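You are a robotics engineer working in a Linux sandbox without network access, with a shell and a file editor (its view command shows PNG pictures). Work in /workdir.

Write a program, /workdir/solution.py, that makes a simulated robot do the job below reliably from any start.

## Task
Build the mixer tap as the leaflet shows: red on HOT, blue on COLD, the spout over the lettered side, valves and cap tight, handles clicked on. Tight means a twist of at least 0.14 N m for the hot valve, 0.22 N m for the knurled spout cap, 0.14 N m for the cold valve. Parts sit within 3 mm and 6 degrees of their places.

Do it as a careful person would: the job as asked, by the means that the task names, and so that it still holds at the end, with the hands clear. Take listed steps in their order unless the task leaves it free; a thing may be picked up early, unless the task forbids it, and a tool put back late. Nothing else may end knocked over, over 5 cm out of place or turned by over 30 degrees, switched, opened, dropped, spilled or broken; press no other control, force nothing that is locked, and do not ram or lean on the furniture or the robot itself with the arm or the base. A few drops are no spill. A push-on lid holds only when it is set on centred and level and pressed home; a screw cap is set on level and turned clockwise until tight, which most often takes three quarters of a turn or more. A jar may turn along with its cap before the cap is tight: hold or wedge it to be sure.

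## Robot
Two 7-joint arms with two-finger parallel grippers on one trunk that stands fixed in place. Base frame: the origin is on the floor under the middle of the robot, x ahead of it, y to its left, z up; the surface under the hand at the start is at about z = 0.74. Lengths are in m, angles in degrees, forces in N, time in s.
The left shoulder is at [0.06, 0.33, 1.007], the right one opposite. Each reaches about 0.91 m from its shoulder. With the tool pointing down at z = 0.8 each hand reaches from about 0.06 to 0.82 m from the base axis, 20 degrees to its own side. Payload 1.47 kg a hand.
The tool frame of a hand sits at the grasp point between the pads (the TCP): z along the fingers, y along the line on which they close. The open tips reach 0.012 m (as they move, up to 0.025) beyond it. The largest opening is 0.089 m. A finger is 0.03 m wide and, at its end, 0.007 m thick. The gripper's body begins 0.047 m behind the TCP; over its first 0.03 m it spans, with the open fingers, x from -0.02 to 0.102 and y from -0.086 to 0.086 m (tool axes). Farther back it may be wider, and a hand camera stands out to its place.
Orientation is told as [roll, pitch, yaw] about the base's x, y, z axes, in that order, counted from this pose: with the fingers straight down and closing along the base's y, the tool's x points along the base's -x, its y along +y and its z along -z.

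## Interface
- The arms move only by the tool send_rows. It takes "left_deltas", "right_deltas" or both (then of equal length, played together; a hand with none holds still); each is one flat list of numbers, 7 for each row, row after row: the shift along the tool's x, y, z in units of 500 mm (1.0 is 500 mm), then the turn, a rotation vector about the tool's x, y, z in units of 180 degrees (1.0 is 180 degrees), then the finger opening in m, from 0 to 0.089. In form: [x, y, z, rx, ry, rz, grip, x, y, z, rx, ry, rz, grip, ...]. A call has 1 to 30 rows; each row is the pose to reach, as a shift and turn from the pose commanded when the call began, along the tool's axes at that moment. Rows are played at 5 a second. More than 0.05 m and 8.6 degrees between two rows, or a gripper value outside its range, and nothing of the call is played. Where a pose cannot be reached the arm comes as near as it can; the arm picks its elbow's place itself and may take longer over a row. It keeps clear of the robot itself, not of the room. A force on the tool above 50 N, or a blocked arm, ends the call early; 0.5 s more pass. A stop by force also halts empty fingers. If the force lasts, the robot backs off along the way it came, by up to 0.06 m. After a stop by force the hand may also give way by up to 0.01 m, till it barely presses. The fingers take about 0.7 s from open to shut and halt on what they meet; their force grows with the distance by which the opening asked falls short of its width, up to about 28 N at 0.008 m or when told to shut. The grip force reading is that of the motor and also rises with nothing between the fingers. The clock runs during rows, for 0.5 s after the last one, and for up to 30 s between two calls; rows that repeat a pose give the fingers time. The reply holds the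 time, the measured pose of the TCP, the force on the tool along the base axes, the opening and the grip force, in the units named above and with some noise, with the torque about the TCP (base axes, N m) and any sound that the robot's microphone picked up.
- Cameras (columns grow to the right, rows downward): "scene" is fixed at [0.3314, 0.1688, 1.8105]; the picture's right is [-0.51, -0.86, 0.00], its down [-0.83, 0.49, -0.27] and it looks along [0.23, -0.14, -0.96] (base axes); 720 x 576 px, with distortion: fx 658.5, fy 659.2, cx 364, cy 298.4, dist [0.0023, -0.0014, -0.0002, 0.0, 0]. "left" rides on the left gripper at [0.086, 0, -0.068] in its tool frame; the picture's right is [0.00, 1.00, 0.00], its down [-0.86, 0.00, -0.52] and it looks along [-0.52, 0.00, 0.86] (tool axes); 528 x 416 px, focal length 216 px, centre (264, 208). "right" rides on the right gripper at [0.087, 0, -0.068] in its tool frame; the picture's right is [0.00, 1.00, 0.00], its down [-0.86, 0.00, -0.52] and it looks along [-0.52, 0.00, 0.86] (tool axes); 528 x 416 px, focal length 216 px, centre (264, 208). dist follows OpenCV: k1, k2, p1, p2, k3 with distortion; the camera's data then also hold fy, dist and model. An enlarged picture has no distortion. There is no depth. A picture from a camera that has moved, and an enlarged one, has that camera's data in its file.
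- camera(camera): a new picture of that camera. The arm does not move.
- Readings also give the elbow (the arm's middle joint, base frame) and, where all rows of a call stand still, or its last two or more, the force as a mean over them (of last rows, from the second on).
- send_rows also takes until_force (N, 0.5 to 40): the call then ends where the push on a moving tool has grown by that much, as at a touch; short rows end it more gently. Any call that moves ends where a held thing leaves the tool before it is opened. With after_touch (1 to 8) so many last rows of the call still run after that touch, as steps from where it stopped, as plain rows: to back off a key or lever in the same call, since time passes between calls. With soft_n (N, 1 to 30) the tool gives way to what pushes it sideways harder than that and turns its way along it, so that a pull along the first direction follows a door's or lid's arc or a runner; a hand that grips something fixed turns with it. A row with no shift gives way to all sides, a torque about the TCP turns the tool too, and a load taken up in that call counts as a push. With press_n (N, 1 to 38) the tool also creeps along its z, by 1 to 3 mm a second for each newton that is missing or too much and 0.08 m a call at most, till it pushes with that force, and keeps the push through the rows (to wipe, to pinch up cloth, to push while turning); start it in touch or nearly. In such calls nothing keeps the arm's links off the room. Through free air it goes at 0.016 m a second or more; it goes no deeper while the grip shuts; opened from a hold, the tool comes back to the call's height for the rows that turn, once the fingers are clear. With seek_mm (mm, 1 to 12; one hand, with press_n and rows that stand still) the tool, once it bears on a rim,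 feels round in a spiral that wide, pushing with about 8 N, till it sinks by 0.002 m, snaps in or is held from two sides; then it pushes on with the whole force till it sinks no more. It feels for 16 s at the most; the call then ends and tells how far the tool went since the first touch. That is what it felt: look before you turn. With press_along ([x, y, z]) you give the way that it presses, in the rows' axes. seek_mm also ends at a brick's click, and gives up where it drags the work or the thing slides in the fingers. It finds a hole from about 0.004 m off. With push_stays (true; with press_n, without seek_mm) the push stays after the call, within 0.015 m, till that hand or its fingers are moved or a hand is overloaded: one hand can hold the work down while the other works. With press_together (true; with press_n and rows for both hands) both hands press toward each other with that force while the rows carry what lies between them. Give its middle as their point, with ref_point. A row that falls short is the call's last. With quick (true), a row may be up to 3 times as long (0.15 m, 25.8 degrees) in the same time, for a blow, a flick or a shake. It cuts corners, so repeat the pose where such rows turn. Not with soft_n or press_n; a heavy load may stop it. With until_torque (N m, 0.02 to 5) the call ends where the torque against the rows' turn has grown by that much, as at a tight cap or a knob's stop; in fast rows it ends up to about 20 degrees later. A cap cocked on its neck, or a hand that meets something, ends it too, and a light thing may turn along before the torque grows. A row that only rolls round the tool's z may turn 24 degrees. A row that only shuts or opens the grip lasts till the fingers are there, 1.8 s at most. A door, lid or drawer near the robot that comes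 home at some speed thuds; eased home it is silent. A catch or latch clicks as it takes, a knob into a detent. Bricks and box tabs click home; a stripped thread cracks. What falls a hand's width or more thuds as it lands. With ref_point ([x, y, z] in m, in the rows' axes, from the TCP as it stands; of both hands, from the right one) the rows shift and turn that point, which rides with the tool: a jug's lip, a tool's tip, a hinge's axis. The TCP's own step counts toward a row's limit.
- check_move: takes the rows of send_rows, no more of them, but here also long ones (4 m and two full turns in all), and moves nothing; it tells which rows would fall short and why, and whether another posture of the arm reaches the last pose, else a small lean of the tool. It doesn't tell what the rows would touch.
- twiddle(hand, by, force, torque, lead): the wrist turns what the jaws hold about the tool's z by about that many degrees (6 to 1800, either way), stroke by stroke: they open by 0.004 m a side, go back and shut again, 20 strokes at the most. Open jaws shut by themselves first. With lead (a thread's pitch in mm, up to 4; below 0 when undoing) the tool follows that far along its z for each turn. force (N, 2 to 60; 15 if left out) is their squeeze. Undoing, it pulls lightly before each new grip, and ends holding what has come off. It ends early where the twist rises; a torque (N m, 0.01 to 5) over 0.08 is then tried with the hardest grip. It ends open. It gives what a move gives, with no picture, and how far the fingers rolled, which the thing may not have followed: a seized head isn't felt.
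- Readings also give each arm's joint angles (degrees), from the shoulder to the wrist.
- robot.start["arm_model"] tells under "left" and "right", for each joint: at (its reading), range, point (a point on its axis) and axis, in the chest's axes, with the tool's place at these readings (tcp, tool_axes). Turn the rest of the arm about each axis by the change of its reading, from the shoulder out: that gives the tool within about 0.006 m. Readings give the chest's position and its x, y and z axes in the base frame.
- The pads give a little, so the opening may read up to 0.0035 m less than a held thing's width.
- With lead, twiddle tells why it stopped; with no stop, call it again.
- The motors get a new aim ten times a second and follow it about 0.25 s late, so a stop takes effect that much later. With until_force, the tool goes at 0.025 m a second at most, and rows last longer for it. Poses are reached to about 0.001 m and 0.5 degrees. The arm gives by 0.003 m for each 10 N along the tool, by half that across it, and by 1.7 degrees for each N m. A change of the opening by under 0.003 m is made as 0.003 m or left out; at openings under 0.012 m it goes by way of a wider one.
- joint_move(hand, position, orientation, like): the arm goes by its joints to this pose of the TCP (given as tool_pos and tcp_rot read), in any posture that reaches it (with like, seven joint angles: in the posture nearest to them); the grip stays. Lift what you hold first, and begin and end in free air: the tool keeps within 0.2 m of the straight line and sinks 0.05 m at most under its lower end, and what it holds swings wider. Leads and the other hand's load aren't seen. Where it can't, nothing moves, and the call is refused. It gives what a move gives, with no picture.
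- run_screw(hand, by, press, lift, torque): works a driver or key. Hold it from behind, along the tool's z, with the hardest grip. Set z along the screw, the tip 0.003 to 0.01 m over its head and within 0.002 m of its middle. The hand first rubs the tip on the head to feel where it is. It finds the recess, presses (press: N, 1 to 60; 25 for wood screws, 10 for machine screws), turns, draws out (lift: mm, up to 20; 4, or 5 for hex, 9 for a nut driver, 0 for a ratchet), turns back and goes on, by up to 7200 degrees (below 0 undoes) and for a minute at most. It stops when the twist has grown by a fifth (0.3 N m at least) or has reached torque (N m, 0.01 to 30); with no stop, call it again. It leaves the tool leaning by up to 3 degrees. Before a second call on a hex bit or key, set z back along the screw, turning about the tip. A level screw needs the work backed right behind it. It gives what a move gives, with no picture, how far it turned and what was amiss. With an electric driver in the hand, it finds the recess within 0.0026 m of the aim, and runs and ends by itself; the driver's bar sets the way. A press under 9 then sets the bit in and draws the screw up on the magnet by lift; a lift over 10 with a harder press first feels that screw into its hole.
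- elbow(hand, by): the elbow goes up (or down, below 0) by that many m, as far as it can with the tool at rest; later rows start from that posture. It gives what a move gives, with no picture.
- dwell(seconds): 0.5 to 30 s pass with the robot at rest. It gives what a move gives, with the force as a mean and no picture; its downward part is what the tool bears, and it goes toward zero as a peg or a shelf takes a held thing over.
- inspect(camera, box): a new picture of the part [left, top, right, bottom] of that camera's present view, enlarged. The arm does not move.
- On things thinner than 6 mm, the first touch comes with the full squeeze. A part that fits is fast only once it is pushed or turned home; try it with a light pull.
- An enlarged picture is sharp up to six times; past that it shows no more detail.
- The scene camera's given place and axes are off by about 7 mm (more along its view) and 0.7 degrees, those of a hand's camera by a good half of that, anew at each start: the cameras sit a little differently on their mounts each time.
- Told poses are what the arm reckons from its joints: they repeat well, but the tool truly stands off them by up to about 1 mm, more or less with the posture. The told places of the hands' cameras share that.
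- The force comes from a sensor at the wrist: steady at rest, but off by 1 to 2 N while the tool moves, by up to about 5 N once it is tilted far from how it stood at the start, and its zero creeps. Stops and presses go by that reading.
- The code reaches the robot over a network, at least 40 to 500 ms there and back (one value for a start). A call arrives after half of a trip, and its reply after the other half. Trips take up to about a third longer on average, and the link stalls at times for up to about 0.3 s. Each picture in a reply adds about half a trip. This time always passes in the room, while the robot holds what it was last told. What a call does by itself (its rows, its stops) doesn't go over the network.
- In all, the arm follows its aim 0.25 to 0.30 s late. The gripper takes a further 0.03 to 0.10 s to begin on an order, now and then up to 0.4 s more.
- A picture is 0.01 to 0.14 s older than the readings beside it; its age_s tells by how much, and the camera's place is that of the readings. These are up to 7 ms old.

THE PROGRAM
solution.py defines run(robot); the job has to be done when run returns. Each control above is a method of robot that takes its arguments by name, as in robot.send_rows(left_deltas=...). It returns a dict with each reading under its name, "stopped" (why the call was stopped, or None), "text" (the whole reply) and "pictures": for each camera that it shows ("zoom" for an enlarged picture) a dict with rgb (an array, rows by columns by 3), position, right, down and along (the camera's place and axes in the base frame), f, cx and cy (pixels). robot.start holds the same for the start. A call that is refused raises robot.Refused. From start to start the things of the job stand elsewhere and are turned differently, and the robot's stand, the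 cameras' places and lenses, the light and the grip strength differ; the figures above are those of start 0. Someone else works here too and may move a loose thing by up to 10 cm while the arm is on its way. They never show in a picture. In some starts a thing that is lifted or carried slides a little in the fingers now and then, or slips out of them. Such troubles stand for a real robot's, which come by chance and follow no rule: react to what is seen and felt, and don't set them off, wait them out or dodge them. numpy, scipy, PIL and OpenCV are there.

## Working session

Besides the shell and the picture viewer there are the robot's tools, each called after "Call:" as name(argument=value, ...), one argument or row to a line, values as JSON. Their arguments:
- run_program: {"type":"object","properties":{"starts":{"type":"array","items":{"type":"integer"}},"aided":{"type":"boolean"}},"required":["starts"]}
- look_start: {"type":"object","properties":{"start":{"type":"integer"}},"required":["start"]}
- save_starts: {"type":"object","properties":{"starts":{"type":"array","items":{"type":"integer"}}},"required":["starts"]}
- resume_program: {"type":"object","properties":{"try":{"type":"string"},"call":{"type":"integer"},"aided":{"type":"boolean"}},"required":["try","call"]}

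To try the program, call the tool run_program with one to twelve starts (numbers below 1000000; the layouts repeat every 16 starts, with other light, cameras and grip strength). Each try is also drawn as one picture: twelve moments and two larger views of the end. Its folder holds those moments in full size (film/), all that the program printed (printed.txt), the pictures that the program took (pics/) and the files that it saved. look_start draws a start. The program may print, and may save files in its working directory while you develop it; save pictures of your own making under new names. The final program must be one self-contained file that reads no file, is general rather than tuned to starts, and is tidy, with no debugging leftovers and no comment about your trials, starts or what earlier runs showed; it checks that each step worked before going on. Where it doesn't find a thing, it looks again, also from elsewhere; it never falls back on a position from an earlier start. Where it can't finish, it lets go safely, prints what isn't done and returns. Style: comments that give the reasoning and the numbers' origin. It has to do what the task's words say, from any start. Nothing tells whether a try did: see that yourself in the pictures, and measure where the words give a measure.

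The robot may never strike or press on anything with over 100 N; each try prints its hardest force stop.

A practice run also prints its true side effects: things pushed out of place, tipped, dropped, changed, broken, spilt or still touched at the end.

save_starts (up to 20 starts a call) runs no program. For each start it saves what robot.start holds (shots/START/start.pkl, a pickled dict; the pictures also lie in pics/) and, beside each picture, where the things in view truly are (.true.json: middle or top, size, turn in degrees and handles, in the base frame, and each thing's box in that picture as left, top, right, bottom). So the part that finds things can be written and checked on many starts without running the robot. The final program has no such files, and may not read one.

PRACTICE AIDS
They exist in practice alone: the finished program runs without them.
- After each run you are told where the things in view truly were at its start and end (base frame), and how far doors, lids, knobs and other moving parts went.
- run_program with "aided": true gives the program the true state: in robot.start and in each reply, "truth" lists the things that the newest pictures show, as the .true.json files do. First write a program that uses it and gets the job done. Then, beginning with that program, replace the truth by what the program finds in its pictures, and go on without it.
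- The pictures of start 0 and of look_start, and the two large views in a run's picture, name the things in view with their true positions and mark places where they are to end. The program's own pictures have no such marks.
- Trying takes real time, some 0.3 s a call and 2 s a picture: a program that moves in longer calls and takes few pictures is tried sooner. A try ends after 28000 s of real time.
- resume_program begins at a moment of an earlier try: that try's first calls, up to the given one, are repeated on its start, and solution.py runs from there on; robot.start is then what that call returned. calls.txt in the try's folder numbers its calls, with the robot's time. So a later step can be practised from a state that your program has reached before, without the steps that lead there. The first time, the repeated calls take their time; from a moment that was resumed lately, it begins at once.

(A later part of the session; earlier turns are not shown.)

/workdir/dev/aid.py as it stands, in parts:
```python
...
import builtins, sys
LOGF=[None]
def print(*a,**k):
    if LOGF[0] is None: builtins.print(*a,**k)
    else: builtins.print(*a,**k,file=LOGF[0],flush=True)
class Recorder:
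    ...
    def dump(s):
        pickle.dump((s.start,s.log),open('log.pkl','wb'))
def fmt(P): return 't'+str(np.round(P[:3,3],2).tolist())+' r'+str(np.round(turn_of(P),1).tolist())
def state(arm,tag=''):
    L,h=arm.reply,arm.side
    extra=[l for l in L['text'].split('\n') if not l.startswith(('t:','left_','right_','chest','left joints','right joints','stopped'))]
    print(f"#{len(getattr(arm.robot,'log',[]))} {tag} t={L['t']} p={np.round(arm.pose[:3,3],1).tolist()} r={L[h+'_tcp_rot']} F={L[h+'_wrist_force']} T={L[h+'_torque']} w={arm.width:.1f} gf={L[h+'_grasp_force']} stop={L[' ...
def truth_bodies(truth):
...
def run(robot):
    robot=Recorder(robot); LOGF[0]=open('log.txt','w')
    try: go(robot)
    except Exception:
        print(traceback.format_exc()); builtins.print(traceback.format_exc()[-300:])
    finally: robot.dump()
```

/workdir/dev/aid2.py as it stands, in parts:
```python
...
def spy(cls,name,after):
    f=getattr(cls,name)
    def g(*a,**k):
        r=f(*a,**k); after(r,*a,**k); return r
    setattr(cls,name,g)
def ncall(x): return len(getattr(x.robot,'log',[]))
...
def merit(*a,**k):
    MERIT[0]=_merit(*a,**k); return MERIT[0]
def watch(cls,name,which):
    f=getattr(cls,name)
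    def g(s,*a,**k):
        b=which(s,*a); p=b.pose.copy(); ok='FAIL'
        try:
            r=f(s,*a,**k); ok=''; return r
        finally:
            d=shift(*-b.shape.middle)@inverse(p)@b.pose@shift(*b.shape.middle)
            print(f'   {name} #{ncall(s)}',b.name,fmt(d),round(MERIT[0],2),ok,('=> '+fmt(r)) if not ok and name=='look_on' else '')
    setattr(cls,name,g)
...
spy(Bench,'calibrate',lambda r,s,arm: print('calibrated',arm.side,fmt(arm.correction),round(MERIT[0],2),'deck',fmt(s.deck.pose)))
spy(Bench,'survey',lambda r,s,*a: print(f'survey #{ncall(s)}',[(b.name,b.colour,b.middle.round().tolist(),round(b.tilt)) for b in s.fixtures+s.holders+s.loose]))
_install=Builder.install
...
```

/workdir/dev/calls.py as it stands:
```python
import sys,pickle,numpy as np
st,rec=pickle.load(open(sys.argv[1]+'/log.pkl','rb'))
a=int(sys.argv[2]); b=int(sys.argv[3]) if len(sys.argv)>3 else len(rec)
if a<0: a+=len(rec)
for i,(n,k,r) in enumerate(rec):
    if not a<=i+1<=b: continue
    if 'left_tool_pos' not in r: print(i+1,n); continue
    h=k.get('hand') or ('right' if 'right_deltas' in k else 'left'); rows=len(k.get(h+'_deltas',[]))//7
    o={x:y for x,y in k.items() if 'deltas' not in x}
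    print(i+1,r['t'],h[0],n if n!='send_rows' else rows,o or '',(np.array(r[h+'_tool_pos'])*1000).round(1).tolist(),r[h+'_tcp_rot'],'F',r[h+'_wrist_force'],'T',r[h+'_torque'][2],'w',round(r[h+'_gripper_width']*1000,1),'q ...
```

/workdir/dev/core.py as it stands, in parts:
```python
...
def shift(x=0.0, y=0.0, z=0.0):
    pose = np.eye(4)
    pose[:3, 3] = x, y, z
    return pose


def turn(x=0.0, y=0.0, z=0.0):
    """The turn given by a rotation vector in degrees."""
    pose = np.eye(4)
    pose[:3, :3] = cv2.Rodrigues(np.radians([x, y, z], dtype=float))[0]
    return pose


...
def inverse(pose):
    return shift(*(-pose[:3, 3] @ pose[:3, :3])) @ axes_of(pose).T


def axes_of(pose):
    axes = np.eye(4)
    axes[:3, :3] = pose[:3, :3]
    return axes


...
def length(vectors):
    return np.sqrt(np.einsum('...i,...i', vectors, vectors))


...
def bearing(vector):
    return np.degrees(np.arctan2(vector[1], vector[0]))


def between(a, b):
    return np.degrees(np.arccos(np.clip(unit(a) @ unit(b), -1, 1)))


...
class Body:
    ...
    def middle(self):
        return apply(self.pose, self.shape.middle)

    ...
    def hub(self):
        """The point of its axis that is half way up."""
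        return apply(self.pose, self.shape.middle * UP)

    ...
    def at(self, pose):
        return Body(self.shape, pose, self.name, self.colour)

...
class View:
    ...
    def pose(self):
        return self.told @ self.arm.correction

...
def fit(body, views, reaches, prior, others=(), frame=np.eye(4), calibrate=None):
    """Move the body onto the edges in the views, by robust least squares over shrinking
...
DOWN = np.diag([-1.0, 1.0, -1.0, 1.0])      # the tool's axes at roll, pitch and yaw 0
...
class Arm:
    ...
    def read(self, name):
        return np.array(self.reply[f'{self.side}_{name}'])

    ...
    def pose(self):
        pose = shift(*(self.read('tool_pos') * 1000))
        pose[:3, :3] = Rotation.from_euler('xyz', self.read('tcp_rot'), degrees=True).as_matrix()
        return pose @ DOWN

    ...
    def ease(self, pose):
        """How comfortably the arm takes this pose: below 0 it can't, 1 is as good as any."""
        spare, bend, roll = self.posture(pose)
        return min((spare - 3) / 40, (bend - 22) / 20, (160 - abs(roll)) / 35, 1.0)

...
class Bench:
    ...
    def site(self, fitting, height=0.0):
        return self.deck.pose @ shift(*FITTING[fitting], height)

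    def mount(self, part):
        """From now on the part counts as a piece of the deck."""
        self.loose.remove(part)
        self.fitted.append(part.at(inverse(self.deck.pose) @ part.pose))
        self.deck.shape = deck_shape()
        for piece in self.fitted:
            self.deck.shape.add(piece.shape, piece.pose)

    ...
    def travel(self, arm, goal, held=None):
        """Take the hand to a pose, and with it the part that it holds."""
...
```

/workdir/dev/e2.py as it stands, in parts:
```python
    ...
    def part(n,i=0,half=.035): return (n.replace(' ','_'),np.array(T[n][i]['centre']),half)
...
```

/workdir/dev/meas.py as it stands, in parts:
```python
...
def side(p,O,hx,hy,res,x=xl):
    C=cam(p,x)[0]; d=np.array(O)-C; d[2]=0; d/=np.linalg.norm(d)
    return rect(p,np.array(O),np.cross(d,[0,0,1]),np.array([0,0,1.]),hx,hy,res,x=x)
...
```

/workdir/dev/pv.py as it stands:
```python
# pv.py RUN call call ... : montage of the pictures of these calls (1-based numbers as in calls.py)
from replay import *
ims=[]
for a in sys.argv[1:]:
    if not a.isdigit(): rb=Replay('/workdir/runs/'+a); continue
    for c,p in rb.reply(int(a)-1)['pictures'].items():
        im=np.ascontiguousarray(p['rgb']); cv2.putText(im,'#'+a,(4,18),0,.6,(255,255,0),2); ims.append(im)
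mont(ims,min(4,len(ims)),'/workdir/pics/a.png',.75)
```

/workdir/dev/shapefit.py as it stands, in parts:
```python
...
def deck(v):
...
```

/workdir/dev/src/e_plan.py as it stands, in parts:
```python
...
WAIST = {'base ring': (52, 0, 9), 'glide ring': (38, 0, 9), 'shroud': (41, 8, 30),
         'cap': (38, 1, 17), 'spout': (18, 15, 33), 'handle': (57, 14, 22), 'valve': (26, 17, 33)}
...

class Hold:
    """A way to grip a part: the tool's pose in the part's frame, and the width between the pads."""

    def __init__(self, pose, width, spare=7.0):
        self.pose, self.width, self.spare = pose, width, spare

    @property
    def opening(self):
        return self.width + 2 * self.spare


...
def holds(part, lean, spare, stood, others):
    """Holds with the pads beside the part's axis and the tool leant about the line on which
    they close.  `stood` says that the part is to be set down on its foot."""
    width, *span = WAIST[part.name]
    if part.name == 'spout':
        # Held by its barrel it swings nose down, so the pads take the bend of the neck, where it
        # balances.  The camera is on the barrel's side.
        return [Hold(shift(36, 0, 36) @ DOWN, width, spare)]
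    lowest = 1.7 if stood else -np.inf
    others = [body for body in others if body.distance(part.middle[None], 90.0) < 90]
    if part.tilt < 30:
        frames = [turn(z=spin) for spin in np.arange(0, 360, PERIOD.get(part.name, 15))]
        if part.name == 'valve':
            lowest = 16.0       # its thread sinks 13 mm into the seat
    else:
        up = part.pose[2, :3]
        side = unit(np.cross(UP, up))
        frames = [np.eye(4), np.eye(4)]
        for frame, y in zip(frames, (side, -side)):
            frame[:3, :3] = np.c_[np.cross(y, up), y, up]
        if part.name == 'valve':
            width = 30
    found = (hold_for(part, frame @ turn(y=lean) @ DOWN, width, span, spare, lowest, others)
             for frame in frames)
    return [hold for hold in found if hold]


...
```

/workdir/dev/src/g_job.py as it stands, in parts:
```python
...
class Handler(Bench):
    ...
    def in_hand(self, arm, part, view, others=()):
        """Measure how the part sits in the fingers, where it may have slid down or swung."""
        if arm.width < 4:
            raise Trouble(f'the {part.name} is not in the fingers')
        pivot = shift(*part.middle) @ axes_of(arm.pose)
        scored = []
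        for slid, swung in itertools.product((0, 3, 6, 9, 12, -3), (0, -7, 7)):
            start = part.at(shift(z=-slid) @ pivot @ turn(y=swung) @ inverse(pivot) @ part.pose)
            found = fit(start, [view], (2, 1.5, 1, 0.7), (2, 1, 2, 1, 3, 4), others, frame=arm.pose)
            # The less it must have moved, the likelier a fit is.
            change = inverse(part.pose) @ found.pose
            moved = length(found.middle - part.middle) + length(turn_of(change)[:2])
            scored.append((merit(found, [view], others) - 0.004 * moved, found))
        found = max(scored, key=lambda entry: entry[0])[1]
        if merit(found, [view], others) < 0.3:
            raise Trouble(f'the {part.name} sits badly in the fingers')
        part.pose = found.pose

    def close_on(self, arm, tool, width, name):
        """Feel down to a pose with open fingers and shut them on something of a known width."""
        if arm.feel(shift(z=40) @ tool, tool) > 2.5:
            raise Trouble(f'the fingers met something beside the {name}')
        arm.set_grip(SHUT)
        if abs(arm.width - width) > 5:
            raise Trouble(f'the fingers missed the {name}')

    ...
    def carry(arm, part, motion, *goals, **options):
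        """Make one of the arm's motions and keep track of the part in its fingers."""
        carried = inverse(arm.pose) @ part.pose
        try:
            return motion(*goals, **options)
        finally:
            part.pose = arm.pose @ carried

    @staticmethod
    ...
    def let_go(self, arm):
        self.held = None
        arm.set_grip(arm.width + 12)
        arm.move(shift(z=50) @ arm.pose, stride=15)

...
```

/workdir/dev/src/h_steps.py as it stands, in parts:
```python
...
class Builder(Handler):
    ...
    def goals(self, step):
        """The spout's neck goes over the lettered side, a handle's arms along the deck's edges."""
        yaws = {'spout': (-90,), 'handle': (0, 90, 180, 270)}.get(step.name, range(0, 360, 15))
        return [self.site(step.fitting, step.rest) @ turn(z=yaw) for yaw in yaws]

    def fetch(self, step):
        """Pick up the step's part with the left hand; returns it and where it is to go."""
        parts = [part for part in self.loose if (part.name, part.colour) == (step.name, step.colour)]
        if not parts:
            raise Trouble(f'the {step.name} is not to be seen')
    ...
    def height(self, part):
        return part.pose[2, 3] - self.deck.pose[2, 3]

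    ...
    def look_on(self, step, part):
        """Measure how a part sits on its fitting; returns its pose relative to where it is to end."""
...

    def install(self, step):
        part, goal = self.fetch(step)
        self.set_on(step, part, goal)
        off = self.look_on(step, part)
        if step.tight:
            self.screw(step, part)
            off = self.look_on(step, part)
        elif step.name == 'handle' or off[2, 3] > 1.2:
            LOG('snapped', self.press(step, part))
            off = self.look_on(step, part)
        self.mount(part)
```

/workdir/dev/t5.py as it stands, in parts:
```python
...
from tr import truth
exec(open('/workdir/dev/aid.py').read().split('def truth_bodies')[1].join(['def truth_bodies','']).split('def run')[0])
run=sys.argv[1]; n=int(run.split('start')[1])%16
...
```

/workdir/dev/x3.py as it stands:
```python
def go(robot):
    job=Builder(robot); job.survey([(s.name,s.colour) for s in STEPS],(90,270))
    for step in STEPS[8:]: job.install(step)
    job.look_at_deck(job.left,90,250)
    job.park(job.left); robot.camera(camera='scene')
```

```bash
cd /workdir; python3 - <<'E'
p='dev/aid2.py'; s=open(p).read()
s=s.replace("""        b=which(s,*a); p=b.pose.copy(); ok='FAIL'
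""","""        b=which(s,*a); p=b.pose.copy(); ok='FAIL'; snap=snapshot(s)
""").replace("""        finally:
            d=shift""","""        finally:
            NOTES.append(dict(snap,what=name,call=ncall(s),name=b.name,colour=b.colour,before=p,after=b.pose.copy(),ok=ok,index=s.loose.index(b) if b in s.loose else -1))
            d=shift""")
s=s.replace("def watch(","""def snapshot(s):
    f=lambda B:[(b.name,b.colour,b.pose.copy()) for b in B]
    return dict(deck=s.deck.pose.copy(),fitted=f(s.fitted),loose=f(s.loose),fixtures=f(s.fixtures),holders=f(s.holders),corr=(s.left.correction,s.right.correction))
def watch(""")
s=s.replace("spy(Bench,'survey',lambda r,s,*a: print(f'survey #{ncall(s)}',[(b.name,b.colour,b.middle.round().tolist(),round(b.tilt)) for b in s.fixtures+s.holders+s.loose]))",
"spy(Bench,'survey',lambda r,s,*a: (NOTES.append(dict(snapshot(s),what='survey',call=ncall(s))),print(f'survey #{ncall(s)}',' '.join(f'{b.name[:4]}{b.hub.round().astype(int).tolist()}{round(b.tilt) or str()}'.replace(' ','') for b in s.fixtures+s.holders+s.loose))))")
open(p,'w').write(s)
p='dev/aid.py'; s=open(p).read()
s=s.replace("LOGF=[None]","LOGF=[None]; NOTES=[]").replace("open('log.pkl','wb'))","open('log.pkl','wb')); pickle.dump(NOTES,open('notes.pkl','wb'))")
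s=s.replace("builtins.print(traceback.format_exc()[-300:])","builtins.print(traceback.format_exc().strip().split('\\n')[-1])")
s=s.replace("stop={L['stopped']}\"","{(L['stopped'] or '')[:60]}\"").replace("r={L[h+'_tcp_rot']} ","r={L[h+'_tcp_rot']} ")
open(p,'w').write(s)

p='dev/src/g_job.py'; s=open(p).read()
a=s.index("        pivot = shift(*part.middle) @ axes_of(arm.pose)"); b=s.index("        found = max(scored")
s=s[:a]+'''        pivot, scored = shift(*part.hub) @ axes_of(arm.pose), []
        for slid, swung in itertools.product((0, 2.5, 5, 7.5, 10, 12.5, -2.5), (0, -7, 7)):
            start = part.at(shift(z=-slid) @ pivot @ turn(y=swung) @ inverse(pivot) @ part.pose)
            found = fit(start, [view], (2, 1.5, 1, 0.7), (0.8, 1, 1.5, 1, 3, 4), others, frame=arm.pose)
            # One picture tells distance poorly, so the likelier fit is one that has not moved,
            # or else has moved straight down.
            moved, lean = found.hub - part.hub, between(found.pose[:3, 2], part.pose[:3, 2])
            doubt = 0.02 * length(moved[:2]) + 0.003 * (abs(moved[2]) + lean)
            scored.append((merit(found, [view], others) - doubt, found))
'''+s[b:]
open(p,'w').write(s)

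p='dev/src/h_steps.py'; s=open(p).read()
s=s.replace("""        yaws = {'spout': (-90,), 'handle': (0, 90, 180, 270)}.get(step.name, range(0, 360, 15))
        return [self.site(step.fitting, step.rest) @ turn(z=yaw) for yaw in yaws]
""","""        yaws = {'spout': (-90,), 'handle': (0, 90, 180, 270)}.get(step.name, range(0, 360, 15))
        goals = [self.site(step.fitting, step.rest) @ turn(z=yaw) for yaw in yaws]
        if step.name == 'spout' and self.left.ease(goals[0] @ NECK) < 0.4:
            # The wrist is near its end there: the spout goes on askew and is swivelled later.
            goals += [goals[0] @ turn(z=yaw) for yaw in (-35, 35)]
        return goals
""")
s=s.replace("""    def install(self, step):""","""    def swivel(self, step, part):
        \"\"\"Turn the spout on its post till its neck is over the lettered side.\"\"\"
        arm, goal = self.left, self.site('post', self.height(part)) @ turn(z=-90)
        grip = max((NECK, NECK @ turn(z=180)),
                   key=lambda grip: min(arm.ease(part.pose @ grip), arm.ease(goal @ grip)))
        arm.grip = WAIST['spout'][0] + 14
        self.travel(arm, shift(z=50) @ part.pose @ grip)
        self.close_on(arm, part.pose @ grip, WAIST['spout'][0], 'spout')
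        by, pivot = bearing((inverse(part.pose) @ goal)[:3, 0]), self.site('post')
        rows = [pivot @ turn(z=angle) @ inverse(pivot) @ arm.pose
                for angle in np.linspace(0, by, int(abs(by) / 3) + 2)]
        self.carry(arm, part, arm.send, rows + rows[-1:])
        self.let_go(arm)

    def install(self, step):""")
s=s.replace("""        self.mount(part)
""","""        if step.name == 'spout' and abs(bearing(off[:3, 0]) + 90) > 2.5:
            self.swivel(step, part)
            off = self.look_on(step, part)
        self.mount(part)
""")
open(p,'w').write(s)
p='dev/src/e_plan.py'; s=open(p).read()
s=s.replace("""        # Held by its barrel it swings nose down, so the pads take the bend of the neck, where it
        # balances.  The camera is on the barrel's side.
        return [Hold(shift(36, 0, 36) @ DOWN, width, spare)]""","""        return [Hold(NECK, width, spare)]""")
s=s.replace("""

class Hold:""","""# Held by its barrel the spout swings nose down, so the pads take the bend of its neck, where it
# balances.  This is the tool's pose there; the camera is on the barrel's side.
NECK = shift(36, 0, 36) @ DOWN


class Hold:""")
open(p,'w').write(s)
E
python3 dev/build.py dev/aid.py dev/aid2.py dev/x3.py; python3 -c "
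import sys; sys.path.insert(0,'/workdir'); import solution as s; print(s.NECK)"
```

```text
[[-1.  0.  0. 36.]
 [ 0.  1.  0.  0.]
 [ 0.  0. -1. 36.]
 [ 0.  0.  0.  1.]]
```

Call:
run_program(
  starts=[2,4,7,9],
  aided=true,
)

```text
start 2: the program ran to its end; ended at 192 s after 96 calls; force stops 0; side effects: tap spout is still touched; picture: runs/012_start2/film.png
truly, at the start (base frame, m): marble tap deck middle [0.615, 0.229, 0.794], turned -15.0 degrees; chrome base ring middle [0.577, 0.415, 0.75], turned -85.0 degrees; chrome shroud middle [0.544, 0.573, 0.762], turned -95.0 degrees; chrome base ring middle [0.568, -0.014, 0.75], turned -96.0 degrees; chrome shroud middle [0.551, -0.183, 0.762], turned -96.0 degrees; white glide ring middle [0.664, 0.513, 0.748], turned -85.0 degrees; swan neck spout middle [0.673, -0.17, 0.779], turned -6.0 degrees; hot valve middle [0.542, 0.497, 0.757], turned 22.0 degrees; hot cross handle middle [0.672, 0.423, 0.758], turned -85.0 degrees; cold valve middle [0.539, -0.079, 0.758], turned -62.0 degrees; cold cross handle middle [0.662, -0.023, 0.758], turned -96.0 degrees; knurled spout cap middle [0.657, 0.598, 0.755], turned -85.0 degrees; second tap tray middle [0.634, -0.111, 0.753], turned -96.0 degrees
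truly, at the end (base frame, m): marble tap deck middle [0.615, 0.229, 0.794], turned -15.0 degrees; chrome base ring middle [0.577, 0.415, 0.75], turned -85.0 degrees; chrome shroud middle [0.544, 0.573, 0.762], turned -95.0 degrees; chrome base ring middle [0.568, -0.014, 0.75], turned -96.0 degrees; chrome shroud middle [0.551, -0.183, 0.762], turned -96.0 degrees; white glide ring middle [0.618, 0.243, 0.785], turned -115.0 degrees; swan neck spout middle [0.457, -0.09, 0.778], turned 50.0 degrees; hot valve middle [0.542, 0.497, 0.757], turned 22.0 degrees; hot cross handle middle [0.672, 0.423, 0.758], turned -85.0 degrees; cold valve middle [0.539, -0.079, 0.758], turned -62.0 degrees; cold cross handle middle [0.662, -0.023, 0.758], turned -96.0 degrees; knurled spout cap middle [0.657, 0.598, 0.755], turned -85.0 degrees; second tap tray middle [0.634, -0.111, 0.753], turned -96.0 degrees; first tap tray middle [0.644, 0.511, 0.747], turned -85.0 degrees
<run_path>.Trouble: something is under the spout

start 4: the program ran to its end; ended at 218 s after 138 calls; force stops 0; side effects: none; picture: runs/012_start4/film.png
truly, at the start (base frame, m): marble tap deck middle [0.688, 0.168, 0.794], turned 151.0 degrees; chrome base ring middle [0.63, 0.422, 0.75], turned -90.0 degrees; chrome shroud middle [0.601, 0.579, 0.762], turned -102.0 degrees; chrome base ring middle [0.63, -0.022, 0.75], turned -90.0 degrees; chrome shroud middle [0.63, -0.192, 0.762], turned -90.0 degrees; white glide ring middle [0.725, 0.512, 0.748], turned -90.0 degrees; swan neck spout middle [0.75, -0.167, 0.779], turned 0.0 degrees; hot valve middle [0.443, 0.436, 0.753], turned 84.0 degrees; hot cross handle middle [0.725, 0.422, 0.758], turned -90.0 degrees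; cold valve middle [0.628, -0.137, 0.757], turned 97.0 degrees; cold cross handle middle [0.725, -0.022, 0.758], turned -90.0 degrees; knurled spout cap middle [0.725, 0.597, 0.755], turned -90.0 degrees; second tap tray middle [0.705, -0.112, 0.753], turned -90.0 degrees
truly, at the end (base frame, m): marble tap deck middle [0.688, 0.168, 0.794], turned 151.0 degrees; chrome base ring middle [0.63, 0.422, 0.75], turned -90.0 degrees; chrome shroud middle [0.601, 0.579, 0.762], turned -102.0 degrees; chrome base ring middle [0.63, -0.022, 0.75], turned -90.0 degrees; chrome shroud middle [0.63, -0.192, 0.762], turned -90.0 degrees; white glide ring middle [0.681, 0.156, 0.785], turned -119.0 degrees; swan neck spout middle [0.496, -0.089, 0.767], turned 50.0 degrees; hot valve middle [0.443, 0.436, 0.753], turned 84.0 degrees; hot cross handle middle [0.725, 0.422, 0.758], turned -90.0 degrees; cold valve middle [0.628, -0.137, 0.757], turned 97.0 degrees; cold cross handle middle [0.725, -0.022, 0.758], turned -90.0 degrees; knurled spout cap middle [0.725, 0.597, 0.755], turned -90.0 degrees; second tap tray middle [0.705, -0.112, 0.753], turned -90.0 degrees; first tap tray middle [0.705, 0.512, 0.747], turned -90.0 degrees
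<run_path>.Trouble: the spout cannot be taken from above

start 7: the program ran to its end; ended at 222 s after 138 calls; force stops 0; side effects: none; picture: runs/012_start7/film.png
truly, at the start (base frame, m): marble tap deck middle [0.597, 0.205, 0.794], turned 53.0 degrees; chrome base ring middle [0.58, 0.422, 0.75], turned -90.0 degrees; chrome shroud middle [0.39, 0.437, 0.758], turned -34.0 degrees; chrome base ring middle [0.58, -0.022, 0.75], turned -90.0 degrees; chrome shroud middle [0.58, -0.192, 0.762], turned -90.0 degrees; white glide ring middle [0.675, 0.512, 0.748], turned -90.0 degrees; swan neck spout middle [0.7, -0.167, 0.779], turned 0.0 degrees; hot valve middle [0.38, 0.552, 0.753], turned -67.0 degrees; hot cross handle middle [0.675, 0.422, 0.758], turned -90.0 degrees; cold valve middle [0.452, -0.048, 0.753], turned -19.0 degrees; cold cross handle middle [0.675, -0.022, 0.758], turned -90.0 degrees; knurled spout cap middle [0.675, 0.597, 0.755], turned -90.0 degrees; second tap tray middle [0.655, -0.112, 0.753], turned -90.0 degrees
truly, at the end (base frame, m): marble tap deck middle [0.597, 0.205, 0.794], turned 53.0 degrees; chrome base ring middle [0.58, 0.422, 0.75], turned -90.0 degrees; chrome shroud middle [0.39, 0.437, 0.758], turned -34.0 degrees; chrome base ring middle [0.58, -0.022, 0.75], turned -90.0 degrees; chrome shroud middle [0.58, -0.192, 0.762], turned -90.0 degrees; white glide ring middle [0.586, 0.214, 0.785], turned -112.0 degrees; swan neck spout middle [0.494, 0.011, 0.769], turned 50.0 degrees; hot valve middle [0.38, 0.552, 0.753], turned -67.0 degrees; hot cross handle middle [0.675, 0.422, 0.758], turned -90.0 degrees; cold valve middle [0.452, -0.048, 0.753], turned -19.0 degrees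; cold cross handle middle [0.675, -0.022, 0.758], turned -90.0 degrees; knurled spout cap middle [0.675, 0.597, 0.755], turned -90.0 degrees; second tap tray middle [0.655, -0.112, 0.753], turned -90.0 degrees; first tap tray middle [0.655, 0.512, 0.747], turned -90.0 degrees
<run_path>.Trouble: the spout cannot be taken from above

start 9: the program ran to its end; ended at 185 s after 96 calls; force stops 0; side effects: tap spout is still touched; picture: runs/012_start9/film.png
truly, at the start (base frame, m): marble tap deck middle [0.581, 0.195, 0.794], turned -38.0 degrees; chrome base ring middle [0.566, 0.433, 0.75], turned -96.0 degrees; chrome shroud middle [0.552, 0.645, 0.762], turned 63.0 degrees; chrome base ring middle [0.57, -0.027, 0.75], turned -91.0 degrees; chrome shroud middle [0.569, -0.197, 0.762], turned -91.0 degrees; white glide ring middle [0.67, 0.513, 0.748], turned -96.0 degrees; swan neck spout middle [0.689, -0.173, 0.779], turned -1.0 degrees; hot valve middle [0.487, 0.452, 0.753], turned -9.0 degrees; hot cross handle middle [0.661, 0.423, 0.758], turned -96.0 degrees; cold valve middle [0.496, -0.052, 0.756], turned 80.0 degrees; cold cross handle middle [0.665, -0.028, 0.758], turned -91.0 degrees; knurled spout cap middle [0.678, 0.597, 0.755], turned -96.0 degrees; second tap tray middle [0.645, -0.117, 0.753], turned -91.0 degrees
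truly, at the end (base frame, m): marble tap deck middle [0.581, 0.195, 0.794], turned -38.0 degrees; chrome base ring middle [0.566, 0.433, 0.75], turned -96.0 degrees; chrome shroud middle [0.552, 0.645, 0.762], turned 63.0 degrees; chrome base ring middle [0.571, -0.027, 0.75], turned -90.0 degrees; chrome shroud middle [0.569, -0.197, 0.762], turned -91.0 degrees; white glide ring middle [0.59, 0.206, 0.785], turned -108.0 degrees; swan neck spout middle [0.52, 0.048, 0.782], turned 30.0 degrees; hot valve middle [0.487, 0.452, 0.753], turned -9.0 degrees; hot cross handle middle [0.661, 0.423, 0.758], turned -96.0 degrees; cold valve middle [0.496, -0.052, 0.756], turned 80.0 degrees; cold cross handle middle [0.665, -0.028, 0.758], turned -91.0 degrees; knurled spout cap middle [0.678, 0.597, 0.755], turned -96.0 degrees; second tap tray middle [0.645, -0.117, 0.753], turned -91.0 degrees; first tap tray middle [0.65, 0.515, 0.747], turned -96.0 degrees; mixer tap leaflet middle [0.924, 0.137, 0.873], turned -90.0 degrees
<run_path>.Trouble: something is under the spout
```

```bash
cd /workdir; for n in 2 9 7; do sed -n '/==== spout/,$p' runs/012_start$n/log.txt | grep -v "^  File\|^    \|^Trace\|^$" | cut -c1-170 | head -16; done; python3 dev/calls.py runs/012_start2 -5 | cut -c1-200; cd dev; python3 pv.py 012_start2 95 012_start9 95 012_start7 93 98
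```

```text
==== spout on the post #86 t=169.3
plan left spout None 0 0.0 
plan left spout None 0 0.0 
plan right spout None 0 0.78 (18, 7.0, [0.0, -0.0], [410.0, -50.0])
   sight #90 spout t[-0.4, -0.06, -0.0] r[0.0, -0.0, 0.2] 0.67  
#91 {'until_force': 5.0} t=183.4 p=[675.8, -150.2, 780.3] r=[0.3, 0.0, -95.8] F=[0.0, 0.2, -0.2] T=[-0.05, 0.0, 0.01] w=31.9 gf=0.1 
#92 grip 0 t=184.9 p=[675.9, -150.1, 780.5] r=[0.3, 0.0, -95.8] F=[0.3, 0.4, -0.1] T=[-0.01, 0.0, 0.01] w=17.6 gf=27.6 
   in_hand #95 spout t[0.4, 0.06, 0.09] r[-0.3, -0.2, -1.0] 0.68  
#96 {'until_force': 3} t=192.3 p=[442.7, -77.9, 781.8] r=[0.6, 11.5, -39.3] F=[0.2, 0.0, -2.8] T=[0.02, 0.05, 0.01] w=17.6 gf=28.6 stopped in row 4 (right hand): the forc
<run_path>.Trouble: something is under the spout
==== spout on the post #86 t=161.9
plan left spout None 0 0.0 
plan left spout None 0 0.0 
plan right spout None 0 0.95 (18, 7.0, [-0.0, 0.0], [490.0, 100.0])
   sight #90 spout t[-0.85, 0.77, -0.0] r[0.0, -0.0, -0.6] 0.65  
#91 {'until_force': 5.0} t=176.5 p=[689.7, -156.0, 780.4] r=[0.2, -0.1, -90.9] F=[0.0, -0.4, -0.2] T=[0.06, 0.01, 0.0] w=32.1 gf=0.0 
#92 grip 0 t=178.1 p=[689.6, -155.8, 780.5] r=[0.2, -0.1, -90.9] F=[-0.9, -0.3, -0.3] T=[0.05, 0.0, 0.02] w=17.7 gf=28.0 
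   in_hand #95 spout t[-0.01, 0.02, 1.32] r[-0.3, -0.3, -0.2] 0.68  
#96 {'until_force': 3} t=184.9 p=[511.1, 61.9, 786.2] r=[0.3, 11.1, -59.9] F=[-0.2, -0.1, -2.6] T=[0.05, -0.02, -0.01] w=17.7 gf=27.6 stopped in row 2 (right hand): the f
<run_path>.Trouble: something is under the spout
==== spout on the post #86 t=144.6
plan left spout None 0 0.0 
plan left spout None 0 0.0 
plan right spout None 0 0.95 (18, 7.0, [-0.0, 0.0], [450.0, 50.0])
   sight #90 spout t[-0.08, -0.85, -0.0] r[0.0, -0.0, -0.0] 0.69  
#91 {'until_force': 5.0} t=157.0 p=[700.7, -147.3, 780.7] r=[0.0, -0.1, -90.0] F=[0.0, -0.2, -0.1] T=[0.02, 0.01, 0.0] w=32.3 gf=0.0 
#92 grip 0 t=158.2 p=[700.6, -147.2, 780.8] r=[0.0, -0.1, -90.0] F=[-0.7, -0.4, 0.3] T=[0.11, 0.0, 0.03] w=17.7 gf=28.0 
   in_hand #95 spout t[0.66, 0.52, 0.5] r[-0.2, -0.2, -0.0] 0.7  
#96 {'until_force': 3} t=164.6 p=[482.3, 23.2, 776.2] r=[0.0, 11.6, -39.9] F=[-0.3, -0.3, -2.6] T=[0.07, -0.01, -0.01] w=17.7 gf=27.7 stopped in row 5 (right hand): the f
plan left spout None 0 0.0 
plan left spout None 0 0.0 
plan right spout None 0 1.0 (18, 7.0, [7.0, 9.0], [450.0, 50.0])
   sight #100 spout t[-0.52, 1.1, 1.09] r[-1.7, -1.8, -0.4] 0.73  
#101 {'until_force': 5.0} t=172.2 p=[483.7, 24.2, 772.1] r=[-1.8, 9.4, -40.2] F=[0.1, -0.1, 0.2] T=[0.0, 0.01, 0.01] w=32.0 gf=0.0 
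#102 grip 0 t=173.5 p=[483.7, 24.2, 772.2] r=[-1.7, 9.4, -40.2] F=[-0.1, -0.3, 0.3] T=[0.06, 0.0, 0.02] w=17.7 gf=28.5 
   in_hand #105 spout t[-0.3, -0.17, 0.5] r[-0.6, -0.5, -0.7] 0.72  
91 183.4 r 13 {'until_force': 5.0} [675.8, -150.2, 780.3] [0.3, 0.0, -95.8] F [0.0, 0.2, -0.2] T 0.01 w 31.9 q [6, 46, 14, 82, -13, 53, -61] 
92 184.9 r 2  [675.9, -150.1, 780.5] [0.3, 0.0, -95.8] F [0.3, 0.4, -0.1] T 0.01 w 17.6 q [6, 46, 14, 82, -13, 53, -61] 
93 186.4 r 3  [675.8, -150.4, 798.6] [0.3, 0.1, -95.8] F [0.0, -0.1, -2.9] T 0.01 w 17.6 q [6, 45, 14, 82, -12, 55, -61] 
94 189.8 r 12  [442.0, -78.0, 786.9] [0.3, 11.2, -40.1] F [0.2, -0.1, -2.7] T 0.02 w 17.6 q [-5, 21, 35, 128, -2, 39, -110] 
95 inspect
96 192.3 r 6 {'until_force': 3} [442.7, -77.9, 781.8] [0.6, 11.5, -39.3] F [0.2, 0.0, -2.8] T 0.01 w 17.6 q [-6, 22, 35, 128, -2, 38, -110] stopped in row 4 (right hand): the force on the tool changed
```

View /workdir/pics/a.png

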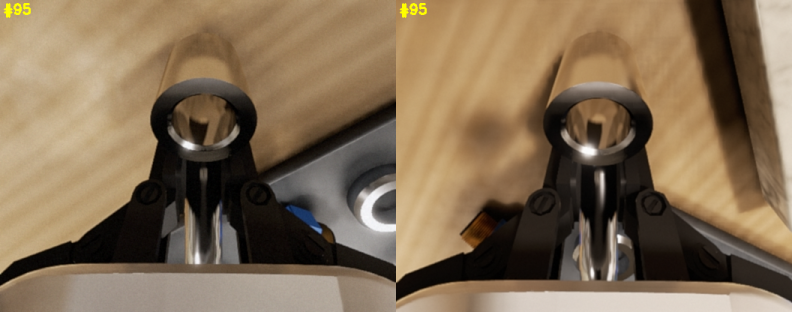

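```bash
cd /workdir; ls; ls dev dev/src; wc -l dev/src/*.py; ls runs | tail -20
```

```text
dev
pics
runs
shots
show_truth.py
solution.py
start0
dev:
aid.py
aid2.py
ba.py
build.py
calls.py
core.py
e1.py
e2.py
lay0.pkl
lay2.pkl
lay3.pkl
lib0.py
meas.py
meas2.py
mont.py
off.py
pv.py
replay.py
shapefit.py
shapefit2.py
src
src_old1
t1.py
t2.py
t3.py
t4.py
t5.py
t6.py
t7.py
t8.py
tr.py
v.pkl
v2.pkl
x1.py
x2.py
x3.py
xl.npy

dev/src:
a_geometry.py
b_models.py
c_vision.py
d_arm.py
e_plan.py
f_bench.py
g_job.py
h_steps.py
  243 dev/src/a_geometry.py
  114 dev/src/b_models.py
  235 dev/src/c_vision.py
  186 dev/src/d_arm.py
  117 dev/src/e_plan.py
  300 dev/src/f_bench.py
  166 dev/src/g_job.py
  231 dev/src/h_steps.py
 1592 total
002_start0
003_start0
004_start0
005_start0
006_start0
007_start0
008_start0
009_start0
010_start0
010_start17
010_start18
010_start19
011_start1
011_start14
011_start4
011_start7
012_start2
012_start4
012_start7
012_start9
```

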